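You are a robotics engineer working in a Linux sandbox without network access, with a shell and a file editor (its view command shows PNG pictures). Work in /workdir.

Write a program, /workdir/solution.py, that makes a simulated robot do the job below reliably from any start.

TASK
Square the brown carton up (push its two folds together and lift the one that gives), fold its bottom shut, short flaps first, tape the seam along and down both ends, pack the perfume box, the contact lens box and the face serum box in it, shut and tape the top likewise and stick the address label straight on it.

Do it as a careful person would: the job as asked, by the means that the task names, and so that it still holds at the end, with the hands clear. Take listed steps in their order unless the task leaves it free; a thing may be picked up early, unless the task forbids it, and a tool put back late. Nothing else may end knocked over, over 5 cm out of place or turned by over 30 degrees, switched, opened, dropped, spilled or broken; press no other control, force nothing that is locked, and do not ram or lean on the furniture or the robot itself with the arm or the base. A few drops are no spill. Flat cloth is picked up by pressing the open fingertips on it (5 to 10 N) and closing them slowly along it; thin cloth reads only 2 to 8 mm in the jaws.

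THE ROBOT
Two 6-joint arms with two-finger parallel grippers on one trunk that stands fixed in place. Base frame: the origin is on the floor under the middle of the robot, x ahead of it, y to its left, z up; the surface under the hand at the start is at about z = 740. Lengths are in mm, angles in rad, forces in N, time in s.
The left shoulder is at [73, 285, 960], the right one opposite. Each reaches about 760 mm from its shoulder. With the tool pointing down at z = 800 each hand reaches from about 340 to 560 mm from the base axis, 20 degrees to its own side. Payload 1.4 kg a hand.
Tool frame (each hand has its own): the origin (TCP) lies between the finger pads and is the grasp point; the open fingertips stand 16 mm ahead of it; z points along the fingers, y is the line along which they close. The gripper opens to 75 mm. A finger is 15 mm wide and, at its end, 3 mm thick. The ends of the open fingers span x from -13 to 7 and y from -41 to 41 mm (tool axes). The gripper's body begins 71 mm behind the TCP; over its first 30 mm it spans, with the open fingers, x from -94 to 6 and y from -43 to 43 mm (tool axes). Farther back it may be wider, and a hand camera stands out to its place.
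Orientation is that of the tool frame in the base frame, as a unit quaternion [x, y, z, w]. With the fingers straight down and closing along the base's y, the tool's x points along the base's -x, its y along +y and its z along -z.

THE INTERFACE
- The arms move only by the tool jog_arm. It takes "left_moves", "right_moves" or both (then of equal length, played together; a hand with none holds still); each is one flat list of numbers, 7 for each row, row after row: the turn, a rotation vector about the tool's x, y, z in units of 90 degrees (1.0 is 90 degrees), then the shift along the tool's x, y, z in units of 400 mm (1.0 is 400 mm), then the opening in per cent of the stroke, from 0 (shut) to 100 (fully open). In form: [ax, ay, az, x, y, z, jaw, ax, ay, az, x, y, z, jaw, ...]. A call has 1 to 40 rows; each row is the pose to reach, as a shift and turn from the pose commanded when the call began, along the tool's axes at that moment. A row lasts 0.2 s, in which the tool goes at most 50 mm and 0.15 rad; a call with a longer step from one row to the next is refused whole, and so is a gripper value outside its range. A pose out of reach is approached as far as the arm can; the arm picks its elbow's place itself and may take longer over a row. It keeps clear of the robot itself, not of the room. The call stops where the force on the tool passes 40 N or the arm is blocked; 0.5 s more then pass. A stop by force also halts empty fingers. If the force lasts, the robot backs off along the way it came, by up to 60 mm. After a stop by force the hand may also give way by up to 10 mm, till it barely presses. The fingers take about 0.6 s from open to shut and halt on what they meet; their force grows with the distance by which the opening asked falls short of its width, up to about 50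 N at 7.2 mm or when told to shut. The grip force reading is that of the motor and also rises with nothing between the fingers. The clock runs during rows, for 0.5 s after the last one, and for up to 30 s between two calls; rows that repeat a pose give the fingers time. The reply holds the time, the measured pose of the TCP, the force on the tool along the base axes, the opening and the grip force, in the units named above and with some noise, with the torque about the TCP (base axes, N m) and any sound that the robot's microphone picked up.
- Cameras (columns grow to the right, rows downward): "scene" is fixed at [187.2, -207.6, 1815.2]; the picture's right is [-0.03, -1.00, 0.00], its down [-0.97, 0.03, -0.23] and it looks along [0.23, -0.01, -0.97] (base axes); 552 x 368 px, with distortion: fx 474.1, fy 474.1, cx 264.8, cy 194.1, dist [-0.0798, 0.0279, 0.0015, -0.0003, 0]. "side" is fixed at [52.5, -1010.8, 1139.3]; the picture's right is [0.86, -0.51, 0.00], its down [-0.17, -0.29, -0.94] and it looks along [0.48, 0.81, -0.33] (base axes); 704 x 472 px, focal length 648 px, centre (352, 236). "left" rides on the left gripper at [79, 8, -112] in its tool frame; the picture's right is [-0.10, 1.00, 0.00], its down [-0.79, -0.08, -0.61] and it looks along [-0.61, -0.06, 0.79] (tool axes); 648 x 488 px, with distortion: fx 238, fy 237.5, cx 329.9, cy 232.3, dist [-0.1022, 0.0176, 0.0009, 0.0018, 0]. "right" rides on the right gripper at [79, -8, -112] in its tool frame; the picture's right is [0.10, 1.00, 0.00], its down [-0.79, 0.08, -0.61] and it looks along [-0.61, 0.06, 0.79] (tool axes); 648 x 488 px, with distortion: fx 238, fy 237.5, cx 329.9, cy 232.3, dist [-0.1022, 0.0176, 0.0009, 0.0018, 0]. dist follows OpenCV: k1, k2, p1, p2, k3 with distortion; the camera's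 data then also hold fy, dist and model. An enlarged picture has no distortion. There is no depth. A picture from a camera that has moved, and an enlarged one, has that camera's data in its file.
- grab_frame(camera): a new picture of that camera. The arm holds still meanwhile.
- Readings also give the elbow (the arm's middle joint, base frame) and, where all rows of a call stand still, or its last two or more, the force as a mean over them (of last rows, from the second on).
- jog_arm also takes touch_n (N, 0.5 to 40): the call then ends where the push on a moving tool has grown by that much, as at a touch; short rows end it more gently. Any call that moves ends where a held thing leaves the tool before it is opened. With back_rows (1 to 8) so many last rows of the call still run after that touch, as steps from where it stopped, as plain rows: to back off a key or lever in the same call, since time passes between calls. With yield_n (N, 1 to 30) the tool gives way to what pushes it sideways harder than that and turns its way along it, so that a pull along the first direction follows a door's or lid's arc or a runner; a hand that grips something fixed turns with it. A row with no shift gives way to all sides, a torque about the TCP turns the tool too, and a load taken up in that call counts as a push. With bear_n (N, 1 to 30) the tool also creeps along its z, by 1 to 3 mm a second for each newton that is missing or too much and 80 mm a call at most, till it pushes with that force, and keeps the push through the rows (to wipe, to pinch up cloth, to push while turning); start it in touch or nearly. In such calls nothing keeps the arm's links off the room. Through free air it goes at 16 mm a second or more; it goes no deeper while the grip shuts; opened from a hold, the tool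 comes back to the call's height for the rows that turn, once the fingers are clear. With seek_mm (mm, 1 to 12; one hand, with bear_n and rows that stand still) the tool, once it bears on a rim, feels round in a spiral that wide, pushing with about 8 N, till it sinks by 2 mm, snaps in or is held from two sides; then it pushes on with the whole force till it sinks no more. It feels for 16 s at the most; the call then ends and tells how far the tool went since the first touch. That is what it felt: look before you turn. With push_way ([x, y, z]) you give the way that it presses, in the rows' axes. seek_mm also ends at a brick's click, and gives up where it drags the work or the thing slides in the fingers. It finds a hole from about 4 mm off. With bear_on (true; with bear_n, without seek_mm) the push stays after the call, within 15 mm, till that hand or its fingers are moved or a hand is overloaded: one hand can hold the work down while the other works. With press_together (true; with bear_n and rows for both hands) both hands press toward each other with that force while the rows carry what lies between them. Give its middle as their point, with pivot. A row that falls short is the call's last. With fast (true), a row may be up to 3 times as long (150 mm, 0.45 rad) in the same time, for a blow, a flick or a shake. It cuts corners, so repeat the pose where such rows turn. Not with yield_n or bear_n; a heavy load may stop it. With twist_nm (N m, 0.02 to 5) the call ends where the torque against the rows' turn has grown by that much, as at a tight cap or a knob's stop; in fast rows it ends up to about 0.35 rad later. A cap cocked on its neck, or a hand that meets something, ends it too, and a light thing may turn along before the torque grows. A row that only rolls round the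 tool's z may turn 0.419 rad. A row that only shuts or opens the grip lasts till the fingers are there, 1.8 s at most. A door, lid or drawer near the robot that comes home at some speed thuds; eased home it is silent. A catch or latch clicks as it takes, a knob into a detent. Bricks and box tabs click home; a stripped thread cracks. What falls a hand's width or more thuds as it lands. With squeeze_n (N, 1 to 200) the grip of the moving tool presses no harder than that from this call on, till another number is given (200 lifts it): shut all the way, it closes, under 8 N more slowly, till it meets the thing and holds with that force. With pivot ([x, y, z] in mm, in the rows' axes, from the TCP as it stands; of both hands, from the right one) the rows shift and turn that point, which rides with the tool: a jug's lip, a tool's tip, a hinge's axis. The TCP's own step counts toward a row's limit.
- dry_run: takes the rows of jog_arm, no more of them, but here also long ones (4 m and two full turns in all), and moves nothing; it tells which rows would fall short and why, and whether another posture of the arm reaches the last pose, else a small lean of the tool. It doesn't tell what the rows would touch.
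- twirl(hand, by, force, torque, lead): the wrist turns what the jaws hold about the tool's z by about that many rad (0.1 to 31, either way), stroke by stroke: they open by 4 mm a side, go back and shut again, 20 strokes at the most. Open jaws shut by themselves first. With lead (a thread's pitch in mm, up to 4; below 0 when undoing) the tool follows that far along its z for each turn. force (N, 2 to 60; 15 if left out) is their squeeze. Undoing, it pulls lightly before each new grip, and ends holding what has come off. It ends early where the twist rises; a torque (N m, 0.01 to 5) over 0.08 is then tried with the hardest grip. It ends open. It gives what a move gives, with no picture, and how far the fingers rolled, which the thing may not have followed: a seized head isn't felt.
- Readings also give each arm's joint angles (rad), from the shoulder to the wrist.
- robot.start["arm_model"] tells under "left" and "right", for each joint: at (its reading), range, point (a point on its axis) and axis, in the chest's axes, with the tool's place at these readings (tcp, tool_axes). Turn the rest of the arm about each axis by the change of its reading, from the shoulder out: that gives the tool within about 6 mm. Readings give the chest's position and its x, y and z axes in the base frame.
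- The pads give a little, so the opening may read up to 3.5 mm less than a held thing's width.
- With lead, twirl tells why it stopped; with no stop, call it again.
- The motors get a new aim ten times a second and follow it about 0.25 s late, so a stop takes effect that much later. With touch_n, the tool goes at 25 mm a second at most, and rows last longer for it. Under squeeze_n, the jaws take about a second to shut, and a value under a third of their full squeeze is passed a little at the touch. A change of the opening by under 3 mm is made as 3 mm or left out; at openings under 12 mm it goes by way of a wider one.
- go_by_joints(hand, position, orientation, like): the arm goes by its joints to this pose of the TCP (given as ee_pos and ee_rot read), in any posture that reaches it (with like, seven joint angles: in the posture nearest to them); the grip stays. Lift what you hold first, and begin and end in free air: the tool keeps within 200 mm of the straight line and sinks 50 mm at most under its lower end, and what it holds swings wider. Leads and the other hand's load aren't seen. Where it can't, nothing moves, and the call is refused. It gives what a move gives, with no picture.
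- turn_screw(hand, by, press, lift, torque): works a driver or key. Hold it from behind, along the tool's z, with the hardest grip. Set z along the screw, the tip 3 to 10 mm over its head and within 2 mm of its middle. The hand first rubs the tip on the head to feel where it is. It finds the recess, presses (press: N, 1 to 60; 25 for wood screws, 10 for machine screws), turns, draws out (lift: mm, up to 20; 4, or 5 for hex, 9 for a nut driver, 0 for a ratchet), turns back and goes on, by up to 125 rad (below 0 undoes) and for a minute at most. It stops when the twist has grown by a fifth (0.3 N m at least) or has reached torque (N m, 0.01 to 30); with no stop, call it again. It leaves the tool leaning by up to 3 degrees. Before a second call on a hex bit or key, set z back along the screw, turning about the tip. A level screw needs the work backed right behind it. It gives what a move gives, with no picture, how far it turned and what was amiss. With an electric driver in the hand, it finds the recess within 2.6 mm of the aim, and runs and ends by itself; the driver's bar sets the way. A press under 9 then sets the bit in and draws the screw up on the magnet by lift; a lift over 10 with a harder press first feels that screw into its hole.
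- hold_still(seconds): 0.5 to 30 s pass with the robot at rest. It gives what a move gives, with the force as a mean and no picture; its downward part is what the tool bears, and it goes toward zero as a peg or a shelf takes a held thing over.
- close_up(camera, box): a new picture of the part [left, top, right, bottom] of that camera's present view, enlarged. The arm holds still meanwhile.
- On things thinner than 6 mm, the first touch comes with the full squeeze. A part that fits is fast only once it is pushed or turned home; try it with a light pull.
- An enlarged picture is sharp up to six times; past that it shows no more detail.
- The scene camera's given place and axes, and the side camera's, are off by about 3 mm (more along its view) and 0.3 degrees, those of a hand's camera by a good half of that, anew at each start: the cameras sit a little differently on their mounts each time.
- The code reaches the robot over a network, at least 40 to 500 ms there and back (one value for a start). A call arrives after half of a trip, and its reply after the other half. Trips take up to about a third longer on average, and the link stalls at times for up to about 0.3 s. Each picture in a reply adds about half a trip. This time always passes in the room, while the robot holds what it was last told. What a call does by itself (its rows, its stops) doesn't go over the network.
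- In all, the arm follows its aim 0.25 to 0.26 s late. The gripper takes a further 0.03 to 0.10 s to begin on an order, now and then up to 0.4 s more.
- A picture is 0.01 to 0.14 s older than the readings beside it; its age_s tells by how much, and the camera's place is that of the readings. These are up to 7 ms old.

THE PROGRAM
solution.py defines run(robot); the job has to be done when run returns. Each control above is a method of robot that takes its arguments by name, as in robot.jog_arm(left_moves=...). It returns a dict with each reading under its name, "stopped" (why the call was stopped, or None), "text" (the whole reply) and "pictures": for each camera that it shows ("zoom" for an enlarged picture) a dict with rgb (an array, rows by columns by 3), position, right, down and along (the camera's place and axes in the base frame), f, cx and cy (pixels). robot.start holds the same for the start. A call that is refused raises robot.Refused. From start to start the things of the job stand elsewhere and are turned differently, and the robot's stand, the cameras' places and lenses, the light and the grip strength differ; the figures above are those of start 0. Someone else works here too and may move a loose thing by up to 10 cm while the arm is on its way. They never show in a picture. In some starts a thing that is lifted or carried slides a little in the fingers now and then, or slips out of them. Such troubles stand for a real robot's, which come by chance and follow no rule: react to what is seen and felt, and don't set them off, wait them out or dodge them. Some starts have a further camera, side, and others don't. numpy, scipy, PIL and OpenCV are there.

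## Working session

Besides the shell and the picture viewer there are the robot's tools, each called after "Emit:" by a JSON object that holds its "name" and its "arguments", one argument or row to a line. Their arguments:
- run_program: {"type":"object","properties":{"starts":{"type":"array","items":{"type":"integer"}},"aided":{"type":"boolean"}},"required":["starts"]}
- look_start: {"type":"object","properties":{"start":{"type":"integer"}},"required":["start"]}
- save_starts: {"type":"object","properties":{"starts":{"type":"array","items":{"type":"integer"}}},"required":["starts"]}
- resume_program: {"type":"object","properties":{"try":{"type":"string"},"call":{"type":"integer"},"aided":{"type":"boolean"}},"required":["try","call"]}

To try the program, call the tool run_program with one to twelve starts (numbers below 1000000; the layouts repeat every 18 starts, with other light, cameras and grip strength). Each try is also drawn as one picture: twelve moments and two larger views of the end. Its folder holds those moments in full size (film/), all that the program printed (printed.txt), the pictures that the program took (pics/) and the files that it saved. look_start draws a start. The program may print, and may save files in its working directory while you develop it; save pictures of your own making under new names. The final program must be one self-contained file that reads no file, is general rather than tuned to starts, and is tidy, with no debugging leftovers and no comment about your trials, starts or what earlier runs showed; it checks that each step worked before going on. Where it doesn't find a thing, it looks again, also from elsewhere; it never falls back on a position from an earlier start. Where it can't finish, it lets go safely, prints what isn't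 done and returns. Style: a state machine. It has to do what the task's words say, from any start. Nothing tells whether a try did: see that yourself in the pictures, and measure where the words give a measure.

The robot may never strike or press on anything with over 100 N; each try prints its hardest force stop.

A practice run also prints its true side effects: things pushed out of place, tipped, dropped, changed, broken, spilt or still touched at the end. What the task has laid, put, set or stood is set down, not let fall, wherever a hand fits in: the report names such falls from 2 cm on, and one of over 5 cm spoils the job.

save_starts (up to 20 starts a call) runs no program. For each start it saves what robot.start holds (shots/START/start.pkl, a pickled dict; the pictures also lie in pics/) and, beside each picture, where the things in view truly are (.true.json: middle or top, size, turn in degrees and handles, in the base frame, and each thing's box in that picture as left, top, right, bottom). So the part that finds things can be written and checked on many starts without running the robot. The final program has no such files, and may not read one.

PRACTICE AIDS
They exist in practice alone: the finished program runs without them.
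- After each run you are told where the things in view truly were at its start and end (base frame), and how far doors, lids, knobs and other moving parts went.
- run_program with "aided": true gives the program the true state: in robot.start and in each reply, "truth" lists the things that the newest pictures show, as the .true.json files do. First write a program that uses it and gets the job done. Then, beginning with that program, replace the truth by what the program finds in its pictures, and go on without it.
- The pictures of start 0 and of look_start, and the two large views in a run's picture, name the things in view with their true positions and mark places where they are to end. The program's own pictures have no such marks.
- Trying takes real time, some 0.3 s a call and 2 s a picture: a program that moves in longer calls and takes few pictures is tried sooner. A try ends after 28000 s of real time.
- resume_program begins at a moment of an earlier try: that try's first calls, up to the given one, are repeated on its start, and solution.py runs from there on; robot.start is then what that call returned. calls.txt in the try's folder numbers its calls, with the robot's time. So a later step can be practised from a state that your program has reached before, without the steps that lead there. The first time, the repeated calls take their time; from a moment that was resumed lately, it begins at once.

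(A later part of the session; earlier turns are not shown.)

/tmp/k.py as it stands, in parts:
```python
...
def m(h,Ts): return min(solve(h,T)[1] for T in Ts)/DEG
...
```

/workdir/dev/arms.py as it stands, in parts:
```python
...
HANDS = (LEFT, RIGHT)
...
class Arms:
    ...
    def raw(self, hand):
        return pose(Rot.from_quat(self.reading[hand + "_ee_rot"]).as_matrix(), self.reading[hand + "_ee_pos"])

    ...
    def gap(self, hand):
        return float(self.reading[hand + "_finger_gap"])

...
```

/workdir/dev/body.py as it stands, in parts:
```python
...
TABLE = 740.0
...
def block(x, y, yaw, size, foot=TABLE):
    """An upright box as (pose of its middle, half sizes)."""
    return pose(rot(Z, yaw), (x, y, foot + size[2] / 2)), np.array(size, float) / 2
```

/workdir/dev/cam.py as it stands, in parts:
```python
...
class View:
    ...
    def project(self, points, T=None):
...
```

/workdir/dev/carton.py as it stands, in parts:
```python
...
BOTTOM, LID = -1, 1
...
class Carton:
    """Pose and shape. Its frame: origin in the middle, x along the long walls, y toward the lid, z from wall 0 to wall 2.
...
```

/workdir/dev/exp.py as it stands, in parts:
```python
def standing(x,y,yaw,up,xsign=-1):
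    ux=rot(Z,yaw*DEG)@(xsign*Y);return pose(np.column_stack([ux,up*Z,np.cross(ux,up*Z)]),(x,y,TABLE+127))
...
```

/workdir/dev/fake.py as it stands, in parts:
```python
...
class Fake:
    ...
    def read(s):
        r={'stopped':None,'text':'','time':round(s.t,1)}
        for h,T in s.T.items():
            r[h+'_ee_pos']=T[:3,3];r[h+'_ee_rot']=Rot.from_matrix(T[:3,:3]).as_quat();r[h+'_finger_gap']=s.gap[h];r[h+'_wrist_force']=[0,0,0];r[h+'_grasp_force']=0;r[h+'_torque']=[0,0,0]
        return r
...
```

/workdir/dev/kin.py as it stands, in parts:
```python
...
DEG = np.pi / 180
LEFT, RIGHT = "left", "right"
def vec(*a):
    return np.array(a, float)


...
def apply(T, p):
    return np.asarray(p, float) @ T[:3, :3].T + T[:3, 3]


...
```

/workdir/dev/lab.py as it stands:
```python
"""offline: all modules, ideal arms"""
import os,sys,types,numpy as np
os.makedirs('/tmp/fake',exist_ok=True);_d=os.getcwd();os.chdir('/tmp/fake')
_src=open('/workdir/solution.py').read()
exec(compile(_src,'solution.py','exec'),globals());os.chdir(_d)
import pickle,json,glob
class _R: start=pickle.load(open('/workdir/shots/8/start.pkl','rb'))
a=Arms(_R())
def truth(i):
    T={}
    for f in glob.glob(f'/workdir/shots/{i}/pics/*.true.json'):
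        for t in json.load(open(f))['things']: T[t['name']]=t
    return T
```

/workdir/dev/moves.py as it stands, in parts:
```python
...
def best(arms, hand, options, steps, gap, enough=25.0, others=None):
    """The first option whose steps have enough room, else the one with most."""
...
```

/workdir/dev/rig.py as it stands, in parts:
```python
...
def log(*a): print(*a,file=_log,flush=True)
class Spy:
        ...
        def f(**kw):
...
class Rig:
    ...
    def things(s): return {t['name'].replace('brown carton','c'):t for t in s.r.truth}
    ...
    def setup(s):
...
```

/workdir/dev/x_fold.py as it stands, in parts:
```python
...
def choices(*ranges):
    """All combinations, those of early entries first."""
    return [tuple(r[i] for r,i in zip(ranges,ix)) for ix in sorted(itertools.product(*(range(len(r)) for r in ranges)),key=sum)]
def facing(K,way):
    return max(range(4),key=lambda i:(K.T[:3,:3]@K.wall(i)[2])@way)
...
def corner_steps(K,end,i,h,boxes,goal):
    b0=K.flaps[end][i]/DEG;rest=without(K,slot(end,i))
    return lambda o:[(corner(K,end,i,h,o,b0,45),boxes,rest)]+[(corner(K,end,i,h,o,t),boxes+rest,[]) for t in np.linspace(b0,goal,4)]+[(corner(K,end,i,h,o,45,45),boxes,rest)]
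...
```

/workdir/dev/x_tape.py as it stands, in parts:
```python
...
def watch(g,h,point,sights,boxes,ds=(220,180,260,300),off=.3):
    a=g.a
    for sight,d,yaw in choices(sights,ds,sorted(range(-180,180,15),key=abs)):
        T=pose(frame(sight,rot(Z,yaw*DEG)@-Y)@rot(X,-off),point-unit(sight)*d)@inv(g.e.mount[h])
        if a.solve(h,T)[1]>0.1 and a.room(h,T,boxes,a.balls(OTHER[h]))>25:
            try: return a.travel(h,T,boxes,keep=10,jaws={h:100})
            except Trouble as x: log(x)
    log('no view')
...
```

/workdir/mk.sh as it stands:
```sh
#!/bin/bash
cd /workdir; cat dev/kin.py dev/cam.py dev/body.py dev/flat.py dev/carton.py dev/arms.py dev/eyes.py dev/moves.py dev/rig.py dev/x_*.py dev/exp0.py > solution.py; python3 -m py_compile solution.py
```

```bash
cd /workdir; cat > /tmp/t3.py <<'E'
exec(open('/workdir/dev/lab.py').read())
def U(x,y,yaw,end):
    T=standing(x,y,yaw,1 if end==LID else -1);T[2,3]=TABLE+(52.2 if end==LID else 126)
    K=Carton(T)
    if end==LID: K.flaps[BOTTOM][:]=90*DEG
    return K
for end in(LID,BOTTOM):
  print('END',end)
  for yaw in(-15,0,15,30,45):
    print('yaw',yaw)
    for x in(340,370,400,430,460):
        s=f'{x}: '
        for y in(-40,-80,-120,-160,-200):
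            K=U(x,y,yaw,end);K.flaps[end][[1,3]]=87*DEG;r=[]
            for way in(-X,X):
                i=facing(K,way)
                if way is X: K.flaps[end][facing(K,-X)]=45*DEG
                o,v=best(a,LEFT,choices((75,68,82,60,90),(-1,1)),corner_steps(K,end,i,LEFT,[],78),4,12);r.append(f'{v:4.0f}({o[0]},{o[1]:+d})')
            s+=' '.join(r)+' | '
        print(s)
E
python3 /tmp/t3.py
```

```text
END 1
yaw -15
340:  -19(82,+1)    2(60,+1) |    0(82,-1)    2(60,+1) |    0(82,-1)    2(60,+1) |    1(75,-1)    2(60,+1) |    1(75,-1)    1(75,-1) | 
370:  -34(82,+1)    2(60,+1) |  -11(82,+1)    2(60,+1) |    0(82,-1)    2(60,+1) |    1(75,-1)    2(60,+1) |    1(75,-1)    1(75,-1) | 
400:  -49(82,+1)    2(60,+1) |  -36(82,+1)    2(60,+1) |   -0(90,-1)    2(60,+1) |    0(82,-1)    2(60,+1) |    1(75,-1)    1(75,-1) | 
430:  -66(82,+1)  -44(60,+1) |  -59(82,+1)  -43(60,+1) |   -2(90,-1)   -2(90,-1) |    0(82,-1)    0(82,-1) |    0(82,-1)    0(82,-1) | 
460:  -86(90,+1)  -72(60,+1) |  -86(82,+1)  -71(60,+1) |   -4(90,-1)   -4(90,-1) |   -0(90,-1)   -0(90,-1) |    0(82,-1)   -3(90,-1) | 
yaw 0
340:    1(75,-1)  -23(68,+1) |    1(75,-1)  -25(60,+1) |    1(75,-1)  -25(60,-1) |    1(75,-1)  -11(60,-1) |    1(75,-1)   -3(68,-1) | 
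370:    1(75,-1)  -10(68,+1) |    1(75,-1)  -12(60,+1) |    1(75,-1)  -15(60,-1) |    1(75,-1)   -4(60,-1) |    1(75,-1)    1(75,-1) | 
400:    1(75,-1)    1(68,+1) |    1(75,-1)   -6(60,+1) |    1(75,-1)   -5(60,-1) |    1(75,-1)    0(75,-1) |    1(75,-1)    1(75,-1) | 
430:    1(75,-1)    2(60,+1) |    1(75,-1)   -2(60,+1) |    1(75,-1)    1(75,-1) |    1(75,-1)    1(75,-1) |    1(75,-1)    1(75,-1) | 
460:    0(82,-1)    2(60,+1) |    1(75,-1)    1(75,-1) |    1(75,-1)    1(75,-1) |    1(75,-1)    1(75,-1) |    1(75,-1)    1(75,-1) | 
yaw 15
340:   -3(68,-1)  -62(68,+1) |   -3(68,-1)  -43(60,-1) |   -3(68,-1)  -25(60,-1) |    1(75,-1)  -18(60,-1) |    1(75,-1)  -18(60,-1) | 
370:    1(75,-1)  -49(60,+1) |    1(75,-1)  -34(60,-1) |    1(75,-1)  -18(60,-1) |    1(75,-1)  -10(60,-1) |    1(75,-1)   -3(68,-1) | 
400:    1(75,-1)  -35(60,+1) |    1(75,-1)  -25(60,-1) |    1(75,-1)  -11(60,-1) |    1(75,-1)   -4(60,-1) |    1(75,-1)    0(75,-1) | 
430:    1(75,-1)  -26(60,-1) |    1(75,-1)  -15(60,-1) |    1(75,-1)   -4(60,-1) |    1(75,-1)   -3(68,-1) |    1(75,-1)    1(75,-1) | 
460:    1(75,-1)  -15(60,-1) |    1(75,-1)   -5(60,-1) |    1(75,-1)   -3(68,-1) |    1(75,-1)    1(75,-1) |    1(75,-1)    1(75,-1) | 
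yaw 30
340:   -7(60,-1)  -48(60,-1) |   -7(60,-1)  -26(60,-1) |   -7(60,-1)  -16(60,-1) |   -7(60,-1)  -16(60,-1) |   -7(60,-1)  -16(60,-1) | 
370:   -7(60,-1)  -41(60,-1) |   -7(60,-1)  -22(60,-1) |   -4(68,-1)  -17(60,-1) |   -3(68,-1)  -17(60,-1) |   -3(68,-1)  -16(60,-1) | 
400:   -3(68,-1)  -34(60,-1) |   -3(68,-1)  -17(60,-1) |   -3(68,-1)  -14(60,-1) |    0(75,-1)  -12(75,-1) |    1(75,-1)   -6(82,-1) | 
430:   -3(68,-1)  -25(60,-1) |   -3(68,-1)  -10(60,-1) |    1(75,-1)   -4(60,-1) |    1(75,-1)   -3(68,-1) |    1(75,-1)    1(75,-1) | 
460:    1(75,-1)  -16(60,-1) |    1(75,-1)   -4(60,-1) |    1(75,-1)   -3(68,-1) |    1(75,-1)    1(75,-1) |    1(75,-1)    1(75,-1) | 
yaw 45
340:  -40(60,-1)  -19(60,-1) |  -31(60,-1)  -19(60,-1) |  -31(60,-1)  -19(60,-1) |  -31(60,-1)  -19(60,-1) |  -31(60,-1)  -19(60,-1) | 
370:  -24(60,-1)  -16(60,-1) |  -17(60,-1)  -16(60,-1) |   -8(60,-1)  -16(60,-1) |   -7(60,-1)  -16(60,-1) |   -7(60,-1)  -16(60,-1) | 
400:  -10(60,-1)  -15(60,-1) |   -7(60,-1)  -14(60,-1) |   -7(60,-1)  -13(60,-1) |   -7(60,-1)  -12(60,-1) |   -7(60,-1)  -12(60,-1) | 
430:   -7(60,-1)  -13(60,-1) |   -7(60,-1)  -10(60,-1) |   -3(68,-1)   -8(60,-1) |   -3(68,-1)   -6(60,-1) |    1(75,-1)   -4(60,-1) | 
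460:   -5(68,-1)   -4(60,-1) |   -3(68,-1)   -4(68,-1) |   -3(68,-1)   -2(75,-1) |    1(75,-1)    1(75,-1) |    1(75,-1)    1(75,-1) | 
END -1
yaw -15
340:  -38(82,+1)    2(60,+1) |  -23(82,-1)    2(60,+1) |    0(82,-1)    2(60,+1) |    1(75,-1)    2(60,+1) |    1(75,-1)    1(75,-1) | 
370:  -50(82,+1)    2(60,+1) |  -28(82,+1)    2(60,+1) |    0(82,-1)    2(60,+1) |    1(75,-1)    2(60,+1) |    1(75,-1)    1(75,-1) | 
400:  -64(82,+1)  -24(60,+1) |  -52(82,+1)    1(68,+1) |   -0(90,-1)    1(68,+1) |    0(82,-1)    1(75,-1) |    1(75,-1)    0(82,-1) | 
430:  -79(82,+1)  -60(60,+1) |  -72(82,+1)  -55(68,+1) |   -2(90,-1)   -2(90,-1) |    0(82,-1)   -0(90,-1) |    0(82,-1)   -0(90,-1) | 
460:  -97(90,+1)  -88(60,+1) |  -95(82,+1)  -84(68,+1) |   -4(90,-1)   -4(90,-1) |   -0(90,-1)   -0(90,-1) |    0(82,-1)  -14(90,-1) | 
yaw 0
340:    1(75,-1)    2(60,+1) |    1(75,-1)    0(75,-1) |    1(75,-1)    1(75,-1) |    1(75,-1)    1(75,-1) |    1(75,-1)    1(75,-1) | 
370:    1(75,-1)    2(60,+1) |    1(75,-1)    1(75,-1) |    1(75,-1)    1(75,-1) |    1(75,-1)    1(75,-1) |    1(75,-1)    1(75,-1) | 
400:    1(75,-1)    2(60,+1) |    1(75,-1)    1(75,-1) |    1(75,-1)    1(75,-1) |    1(75,-1)    1(75,-1) |    1(75,-1)    1(75,-1) | 
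430:    1(75,-1)    2(60,+1) |    1(75,-1)    1(75,-1) |    1(75,-1)    1(75,-1) |    1(75,-1)    1(75,-1) |    1(75,-1)    1(75,-1) | 
460:    0(82,-1)    2(60,+1) |    1(75,-1)    1(75,-1) |    1(75,-1)    1(75,-1) |    1(75,-1)    1(75,-1) |    1(75,-1)    1(75,-1) | 
yaw 15
340:    1(75,-1)   -4(60,-1) |    1(75,-1)   -4(60,-1) |    1(75,-1)   -3(75,-1) |    1(75,-1)    1(75,-1) |    1(75,-1)    1(75,-1) | 
370:    1(75,-1)   -4(60,-1) |    1(75,-1)   -3(68,-1) |    1(75,-1)    1(75,-1) |    1(75,-1)    1(75,-1) |    1(75,-1)    1(75,-1) | 
400:    1(75,-1)   -3(68,-1) |    1(75,-1)    1(75,-1) |    1(75,-1)    1(75,-1) |    1(75,-1)    1(75,-1) |    1(75,-1)    1(75,-1) | 
430:    1(75,-1)    1(75,-1) |    1(75,-1)    1(75,-1) |    1(75,-1)    1(75,-1) |    1(75,-1)    1(75,-1) |    1(75,-1)    1(75,-1) | 
460:    1(75,-1)    1(75,-1) |    1(75,-1)    1(75,-1) |    1(75,-1)    1(75,-1) |    1(75,-1)    1(75,-1) |    1(75,-1)    1(75,-1) | 
yaw 30
340:   -3(68,-1)   -4(60,-1) |    0(75,-1)   -3(68,-1) |    1(75,-1)    0(75,-1) |    1(75,-1)    1(75,-1) |    1(75,-1)    1(75,-1) | 
370:    1(75,-1)   -4(60,-1) |    1(75,-1)   -3(68,-1) |    1(75,-1)    1(75,-1) |    1(75,-1)    1(75,-1) |    1(75,-1)    1(75,-1) | 
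400:    1(75,-1)   -3(68,-1) |    1(75,-1)   -1(75,-1) |    1(75,-1)    1(75,-1) |    1(75,-1)    1(75,-1) |    1(75,-1)    1(75,-1) | 
430:    1(75,-1)   -3(68,-1) |    1(75,-1)    1(75,-1) |    1(75,-1)    1(75,-1) |    1(75,-1)    1(75,-1) |    1(75,-1)    1(75,-1) | 
460:    1(75,-1)    1(75,-1) |    1(75,-1)    1(75,-1) |    1(75,-1)    1(75,-1) |    1(75,-1)    1(75,-1) |    1(75,-1)    1(75,-1) | 
yaw 45
340:   -7(60,-1)   -3(68,-1) |   -3(68,-1)    1(75,-1) |   -3(75,-1)    1(75,-1) |    1(75,-1)    1(75,-1) |    1(75,-1)    1(75,-1) | 
370:   -3(68,-1)   -3(68,-1) |   -3(68,-1)    1(75,-1) |    1(75,-1)    1(75,-1) |    1(75,-1)    1(75,-1) |    1(75,-1)    1(75,-1) | 
400:   -3(68,-1)   -3(68,-1) |    1(75,-1)    1(75,-1) |    1(75,-1)    1(75,-1) |    1(75,-1)    1(75,-1) |    1(75,-1)    1(75,-1) | 
430:    1(75,-1)    1(75,-1) |    1(75,-1)    1(75,-1) |    1(75,-1)    1(75,-1) |    1(75,-1)    1(75,-1) |    1(75,-1)    1(75,-1) | 
460:    1(75,-1)    1(75,-1) |    1(75,-1)    1(75,-1) |    1(75,-1)    1(75,-1) |    1(75,-1)    1(75,-1) |    1(75,-1)    1(75,-1) | 
```

```bash
cd /workdir; cat dev/cam.py dev/flat.py dev/eyes.py
```

```text
# ---------------------------------------------------------------- pictures

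# Colours as (log red/green, log green/blue) against the table's white, and how far they may stray.
BROWN, PINK, BLUE, GREEN = (0.21, 0.31, 0.15), (0.31, -0.12, 0.17), (-0.55, -0.37, 0.3), (-0.26, 0.15, 0.15)
RED, AMBER = (0.95, 0.05, 0.4), (0.45, 0.9, 0.35)


class View:
    """A picture with its camera."""

    def __init__(self, data, T=None, white=None):
        self.rgb = np.ascontiguousarray(data["rgb"])
        self.f = vec(data["f"], data.get("fy", data["f"]))
        self.c = vec(data["cx"], data["cy"]) - 0.5
        self.dist = np.zeros(5) if data.get("dist") is None else np.array(data["dist"], float)
        self.T = pose(frame(data["along"], np.array(data["right"])), data["position"]) if T is None else T
        self.size = self.rgb.shape[1::-1]
        self.white = self.table_white() if white is None else white
        self.level = cv2.GaussianBlur(self.rgb.astype(np.float32), (0, 0), 0.8) / self.white.astype(np.float32)
        logs = np.log(self.level + 0.02)
        self.chroma = logs[..., :2] - logs[..., 1:]
        self.grey = self.level.mean(2)
        self.hidden = self.mount = None

    def table_white(self):
        """The colour of the table top: the commonest bright, nearly grey one."""
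        px = self.project(grid(vec(200, -750, TABLE), 8 * X, 8 * Y, 70, 150).reshape(-1, 3))
        px = px[self.inside(px)].round().astype(int)
        rgb = cv2.blur(self.rgb, (3, 3)).astype(float) + 1
        c = rgb[px[:, 1], px[:, 0]] if len(px) > 500 else rgb[::4, ::4].reshape(-1, 3)
        c = c[c[:, 1] > 0.7 * np.percentile(c[:, 1], 90)]
        chroma = np.log(c[:, :2] / c[:, 1:])
        grey = (np.abs(chroma - (0.02, 0.1)) < (0.13, 0.19)).all(1)
        return np.median(c[grey] if grey.sum() > 30 else c, 0)

    def mask(self, colour):
        return (np.linalg.norm(self.chroma - np.float32(colour[:2]), axis=2) < colour[2]) & (self.grey > 0.12)

    def project(self, points, T=None):
        T = self.T if T is None else T
        p = (np.asarray(points, float) - T[:3, 3]) @ T[:3, :3]
        depth = np.maximum(p[..., 2], 1.0)
        x, y = np.clip(p[..., 0] / depth, -4, 4), np.clip(p[..., 1] / depth, -4, 4)
        k1, k2, p1, p2, k3 = self.dist
        r2 = x * x + y * y
        k = 1 + r2 * (k1 + r2 * (k2 + r2 * k3))
        u = x * k + 2 * p1 * x * y + p2 * (r2 + 2 * x * x)
        v = y * k + p1 * (r2 + 2 * y * y) + 2 * p2 * x * y
        return np.stack([u, v], -1) * self.f + self.c

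    def rays(self, pixels):
        K = np.array([[self.f[0], 0, self.c[0]], [0, self.f[1], self.c[1]], [0, 0, 1]])
        px = np.asarray(pixels, float).reshape(-1, 1, 2)
        xy = cv2.undistortPointsIter(px, K, self.dist, None, None, (cv2.TERM_CRITERIA_COUNT, 30, 0))[:, 0]
        return np.column_stack([xy, np.ones(len(xy))]) @ self.T[:3, :3].T

    def on_level(self, pixels, z):
        d = self.rays(pixels)
        return self.T[:3, 3] + d * ((z - self.T[2, 3]) / d[:, 2])[:, None]

    def inside(self, px, margin=0):
        return np.all((px >= margin) & (px <= np.array(self.size) - 1 - margin), -1)

    def at(self, image, px):
        px = px.astype(np.float32)
        return cv2.remap(image, px[..., 0], px[..., 1], cv2.INTER_LINEAR)

    def sample(self, image, points):
        return self.at(image, self.project(points))

    def tint(self, colour):
        """How much of a colour each pixel has; grey and black give none."""
        way = vec(colour[0], colour[1]) / (colour[0] ** 2 + colour[1] ** 2)
        return ((self.chroma @ way) * self.grey).astype(np.float32)


def grid(origin, du, dv, nu, nv):
    """Points of a plane as rows and columns."""
    return origin + np.arange(nu)[None, :, None] * du + np.arange(nv)[:, None, None] * dv


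class Plan:
    """The table seen from above at some height, made from one picture."""

    def __init__(self, view, z, step=2.0, low=(120, -850), high=(800, 520)):
        self.view, self.step, self.origin = view, step, vec(low[0], low[1], z)
        points = grid(self.origin, step * X, step * Y, int((high[0] - low[0]) / step), int((high[1] - low[1]) / step))
        self.px = view.project(points)
        self.seen = view.inside(self.px, 1)

    def of(self, image):
        return self.view.at(image.astype(np.float32), self.px)

    def patches(self, mask, least, close=5):
        """The points of each patch of at least so many square mm, the largest first."""
        m = (self.of(mask) > 0.5).astype(np.uint8)
        m = cv2.morphologyEx(m, cv2.MORPH_OPEN, np.ones((2, 2), np.uint8), anchor=(0, 0))
        m = cv2.morphologyEx(m, cv2.MORPH_CLOSE, np.ones((close, close), np.uint8))
        _, labels, stats, _ = cv2.connectedComponentsWithStats(m)
        order = [i for i in np.argsort(-stats[:, 4]) if i and stats[i, 4] * self.step ** 2 >= least]
        return [np.argwhere(labels == i)[:, ::-1] * self.step + self.origin[:2] for i in order]


def rectangle(points):
    """Middle, direction of the long side, length and width of the least rectangle round some points."""
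    middle, (a, b), angle = cv2.minAreaRect(points.astype(np.float32))
    return vec(*middle), angle * DEG + (np.pi / 2 if b > a else 0), max(a, b), min(a, b)


def edge_points(corners, step=5.0):
    """Points along a line of corners, with the line's direction at each."""
    points, along = [], []
    for a, b in zip(corners[:-1], corners[1:]):
        a, b = np.array(a, float), np.array(b, float)
        n = max(1, int(np.linalg.norm(b - a) / step))
        points.append(a + ((np.arange(n) + 0.5) / n)[:, None] * (b - a))
        along.append(np.tile(unit(b - a), (n, 1)))
    return np.vstack(points), np.vstack(along)


def find_edges(view, T, image, points, along, outward, reach, least):
    """Where the image falls off most, across each edge point and within reach (pixels) of it."""
    px = view.project(points, T)
    tangent = view.project(points + along, T) - px
    tangent /= np.linalg.norm(tangent, axis=1)[:, None] + 1e-9
    normal = tangent[:, ::-1] * (1, -1)
    normal *= np.sign(((view.project(points + outward, T) - px) * normal).sum(1))[:, None]
    steps = np.arange(-reach - 1.5, reach + 1.51, 0.25)
    across = px[:, None] + steps[None, :, None] * normal[:, None]
    line = view.at(image, across)
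    fall = line[:, :-12] - line[:, 12:]
    fall[~(view.inside(across[:, :-12], 1) & view.inside(across[:, 12:], 1))] = 0
    best = (fall * (1 - 0.3 * np.abs(steps[6:-6]) / reach)).argmax(1)
    found = px + normal * steps[best + 6][:, None]
    return found, normal, fall[np.arange(len(best)), best] > least


def own_hand(view, gap):
    """The pixels of a hand's picture that its own fingers and body cover."""
    mask = np.zeros(view.size[::-1], np.uint8)
    for sign in (1, -1):
        finger = np.array([(7, -1, 18), (7, 5, 18), (-11, -1, 18), (-11, 5, 18), (7, -1, -62), (7, 30, -62),
                           (-60, -1, -40), (-60, 20, -62)], float)
        finger[:, 1] = sign * (finger[:, 1] + gap / 2)
        cv2.fillConvexPoly(mask, cv2.convexHull(view.project(finger, view.mount).astype(np.int32)), 1)
    palm = np.array([(x, y, z) for x in (8, -95) for y in (-66, 66) for z in (-56, -86)] + [(-15, 30, -200), (-15, -30, -200)])
    cv2.fillConvexPoly(mask, cv2.convexHull(view.project(palm, view.mount).astype(np.int32)), 1)
    return cv2.dilate(mask, np.ones((7, 7), np.uint8)) > 0


def nudged(T, x):
    return T @ pose(cv2.Rodrigues(np.asarray(x[:3], float))[0], x[3:6])

# ---------------------------------------------------------------- the flat carton

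# The carton's frame: origin on the table under the middle of the wall that lies undermost, x along
# that wall to the right, y toward the top flaps, z up.
FLAT_OUTLINE = [
    [(-102, -52), (-102, -123.5), (42, -123.5)], [(48, -127.3), (253.5, -127.3), (253.5, -53)],
    [(256.5, -50), (256.5, 50)], [(253.5, 53), (253.5, 127.3), (48, 127.3)],
    [(42, 123.5), (-102, 123.5), (-102, 52)], [(-106, 45), (-106, -45)]]


def flat_edges():
    lines = [[(u, v, min(12.5, 10.8 + 0.035 * u) if u < 45 else 12.5) for u, v in line] for line in FLAT_OUTLINE]
    points, along = (np.vstack(a) for a in zip(*map(edge_points, lines)))
    return points, along, np.cross(along, Z)


def fit_edges(view, edges, C, image, place, size, reaches, least=0.2):
    """Fits a thing's edges to a picture. place(x) gives the camera's pose in the thing's frame.

    Returns x, the share of the edge points that were found where they belong, and the fit's normal matrix.
    """
    points, along, outward = edges
    x = np.zeros(len(size))
    for reach in reaches:
        found, normal, ok = find_edges(view, place(x), image, points, along, outward, reach, least)
        if view.hidden is not None:
            ok &= view.at(view.hidden.astype(np.uint8), found[None])[0] == 0
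        if ok.sum() < 12:
            return x, 0.0, None

        def misses(y):
            return ((view.project(points[ok], place(y)) - found[ok]) * normal[ok]).sum(1)

        fit = least_squares(misses, x, loss="cauchy", f_scale=max(0.5, reach / 6), x_scale=size, max_nfev=15)
        x = fit.x
    return x, (np.abs(fit.fun) < 1.2).sum() / len(points), fit.jac.T @ fit.jac


def slid(C, x):
    """C moved over the table by x, y and turned about its own origin."""
    return pose(rot(Z, x[2]) @ C[:3, :3], C[:3, 3] + vec(x[0], x[1], 0))


def guess_flat(view):
    for points in Plan(view, TABLE + 10).patches(view.mask(BROWN), 45000, 9):
        middle, yaw, length, width = rectangle(points)
        if abs(length - 362) < 30 and abs(width - 254) < 30:
            R = rot(Z, yaw if np.sin(yaw) < 0 else yaw + np.pi)
            return pose(R, np.r_[middle, TABLE] - 75 * R[:, 0])
    return None


def fit_flat(view, C):
    """The flat carton's pose from a picture whose camera is known."""
    x, share, _ = fit_edges(view, flat_edges(), C, view.tint(BROWN), lambda x: inv(slid(C, x)) @ view.T,
                            (1, 1, 0.005), (14, 7, 4))
    return slid(C, x), share


def fit_camera(view, C, reaches=(32, 20, 10, 5, 3)):
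    """A camera's pose from its picture of the flat carton."""
    start = inv(C) @ view.T
    x, share, normal = fit_edges(view, flat_edges(), C, view.tint(BROWN), lambda x: nudged(start, x),
                                 (0.005,) * 3 + (1,) * 3, reaches)
    return nudged(view.T, x), share, normal

# ---------------------------------------------------------------- cameras and calibration

PARK = {LEFT: pose(down(40), (260, 520, 1000)), RIGHT: pose(down(-40), (260, -520, 1000))}
FIX_SPREAD = np.r_[np.full(6, 2.5 * DEG), 10, 10, 6]
MODEL_SPREAD = np.r_[np.full(3, 0.25 * DEG), np.full(3, 1.2)]


class Eyes:
    """Takes pictures and gives each its camera's true pose."""

    def __init__(self, robot, arms):
        self.robot, self.arms = robot, arms
        pictures = robot.start["pictures"]
        self.mount = {h: inv(arms.raw(h)) @ View(pictures[h]).T for h in HANDS}
        self.lens = {name: View(pictures[name]) for name in (*HANDS, "scene")}
        self.white = {}

    def look(self, camera):
        reply = self.robot.grab_frame(camera=camera)
        data = reply["pictures"][camera]
        if camera not in HANDS:
            view = View(data)
            self.white[camera] = view.white
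            return view
        raw = View(data, white=np.ones(3)).T @ inv(self.mount[camera])
        view = View(data, self.arms.true(camera, raw) @ self.mount[camera])
        view.raw, view.mount = raw, self.mount[camera]
        view.hidden = own_hand(view, self.arms.gap(camera))
        return view

    def zoom(self, point, radius):
        """An enlarged scene picture round a point."""
        lens = self.lens["scene"]
        middle = lens.project(point)
        half = radius * lens.f[0] / np.linalg.norm(lens.T[:3, 3] - point) * vec(1.3, 1)
        box = np.r_[np.maximum(middle - half, 0), np.minimum(middle + half, lens.size)]
        reply = self.robot.close_up(camera="scene", box=[int(v) for v in box])
        return View(reply["pictures"]["zoom"], white=self.white["scene"])

    def viewpoints(self, hand, middle, boxes, count=7):
        """Poses from which the hand's camera sees a point, unlike enough to tell all joint offsets apart."""
        arms, others = self.arms, self.arms.balls(OTHER[hand])
        choices = []
        for _ in range(4000):
            R = down(*arms.random.uniform((-100, -40, -55), (100, 40, 55)))
            sight = R @ unit(vec(-0.33, 0, 1.0))
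            T = placed(R, middle - sight * arms.random.uniform(250, 360), self.mount[hand][:3, 3])
            if sight[2] < -0.6 and 200 < T[0, 3] < 540 and arms.solve(hand, T)[1] > 0.15:
                if arms.room(hand, T, boxes, others) > 60:
                    choices.append((T, self.sensitivity(hand, T)))
            if len(choices) == 60:
                break
        known, chosen = np.eye(9), []
        for _ in range(min(count, len(choices))):
            T, J = choices.pop(int(np.argmax([np.linalg.slogdet(known + J.T @ J)[1] for _, J in choices])))
            known += J.T @ J
            chosen.append(T)
        return sorted(chosen, key=lambda T: arms.solve(hand, T)[0][5])

    def sensitivity(self, hand, T):
        base = self.arms.true(hand, T, np.zeros(9)) @ self.mount[hand]
        moved = [self.arms.true(hand, T, step) @ self.mount[hand] for step in np.diag(FIX_SPREAD) / 10]
        return np.array([difference(base, M) / MODEL_SPREAD for M in moved]).T * 10

    def calibrate(self, hand, sights):
        """Fits the arm's offsets to sights: (tool pose read, camera pose seen, that fit's normal matrix).

        Returns each sight's misfit.
        """
        spreads = [np.linalg.inv(normal / 9 + 1e-6 * np.eye(6)) + np.diag(MODEL_SPREAD ** 2) for _, _, normal in sights]
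        weights = [np.linalg.inv(np.linalg.cholesky(spread)) for spread in spreads]

        def misses(x):
            rows = [weight @ difference(seen, self.arms.true(hand, raw, x * FIX_SPREAD) @ self.mount[hand])
                    for (raw, seen, _), weight in zip(sights, weights)]
            return np.concatenate(rows + [x])

        fit = least_squares(misses, self.arms.fix[hand] / FIX_SPREAD, loss="soft_l1", f_scale=2.0)
        self.arms.fix[hand] = fit.x * FIX_SPREAD
        return np.linalg.norm(fit.fun[:-9].reshape(-1, 6), axis=1)


def difference(A, B):
    """The turn and shift that lead from A to B, in A's axes."""
    D = inv(A) @ B
    return np.r_[rotvec(D[:3, :3]), D[:3, 3]]
```

```bash
cd /workdir; cat > dev/exp0.py <<'E'
def run(robot):
    g=Rig(robot);a,e=g.a,g.e;D={}
    def snap(name,cam,box=None):
        r=g.r.close_up(camera=cam,box=box) if box else g.r.grab_frame(camera=cam)
        D[name]=(r['pictures']['zoom' if box else cam],r.get('truth'),{h:(a.raw(h),a.gap(h)) for h in HANDS})
    def tile(name,p,radius):
        lens=e.lens['scene'];m=lens.project(vec(*p));half=radius*lens.f[0]/np.linalg.norm(lens.T[:3,3]-p)*vec(1.3,1)
        snap(name,'scene',[int(v) for v in np.r_[np.maximum(m-half,0),np.minimum(m+half,lens.size)]])
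    try:
        g.setup();snap('scene','scene');T=g.things();D['truth']=T;D['fix']=a.fix;D['C']=g.m['C'];D['mount']=e.mount
        if 'side' in g.m: snap('side','side')
        tile('flat',apply(g.m['C'],(75,0,10)),190)
        for k,r in(('red tape gun',170),('address label',110),('perfume box',90),('contact lens box',90),('face serum box',90)):
            if k in T: tile(k,T[k]['centre'],r)
            else: log('unseen',k)
        boxes=[block(500,0,0,(700,1600,80))]
        for h,k in((RIGHT,'red tape gun'),(LEFT,'address label')):
            if k not in T: continue
            for n,s in enumerate((vec(.25,0,-1),vec(.5,0,-1))):
                watch(g,h,vec(*T[k]['centre']),[s,vec(.6,0,-1),vec(.9,0,-1)],boxes,(220,260,180,300) if n==0 else (170,200,240));snap(f'{h}{n}',h)
    finally: pickle.dump(D,open('data.pkl','wb'))
E
./mk.sh
```

```text
(no output)
```

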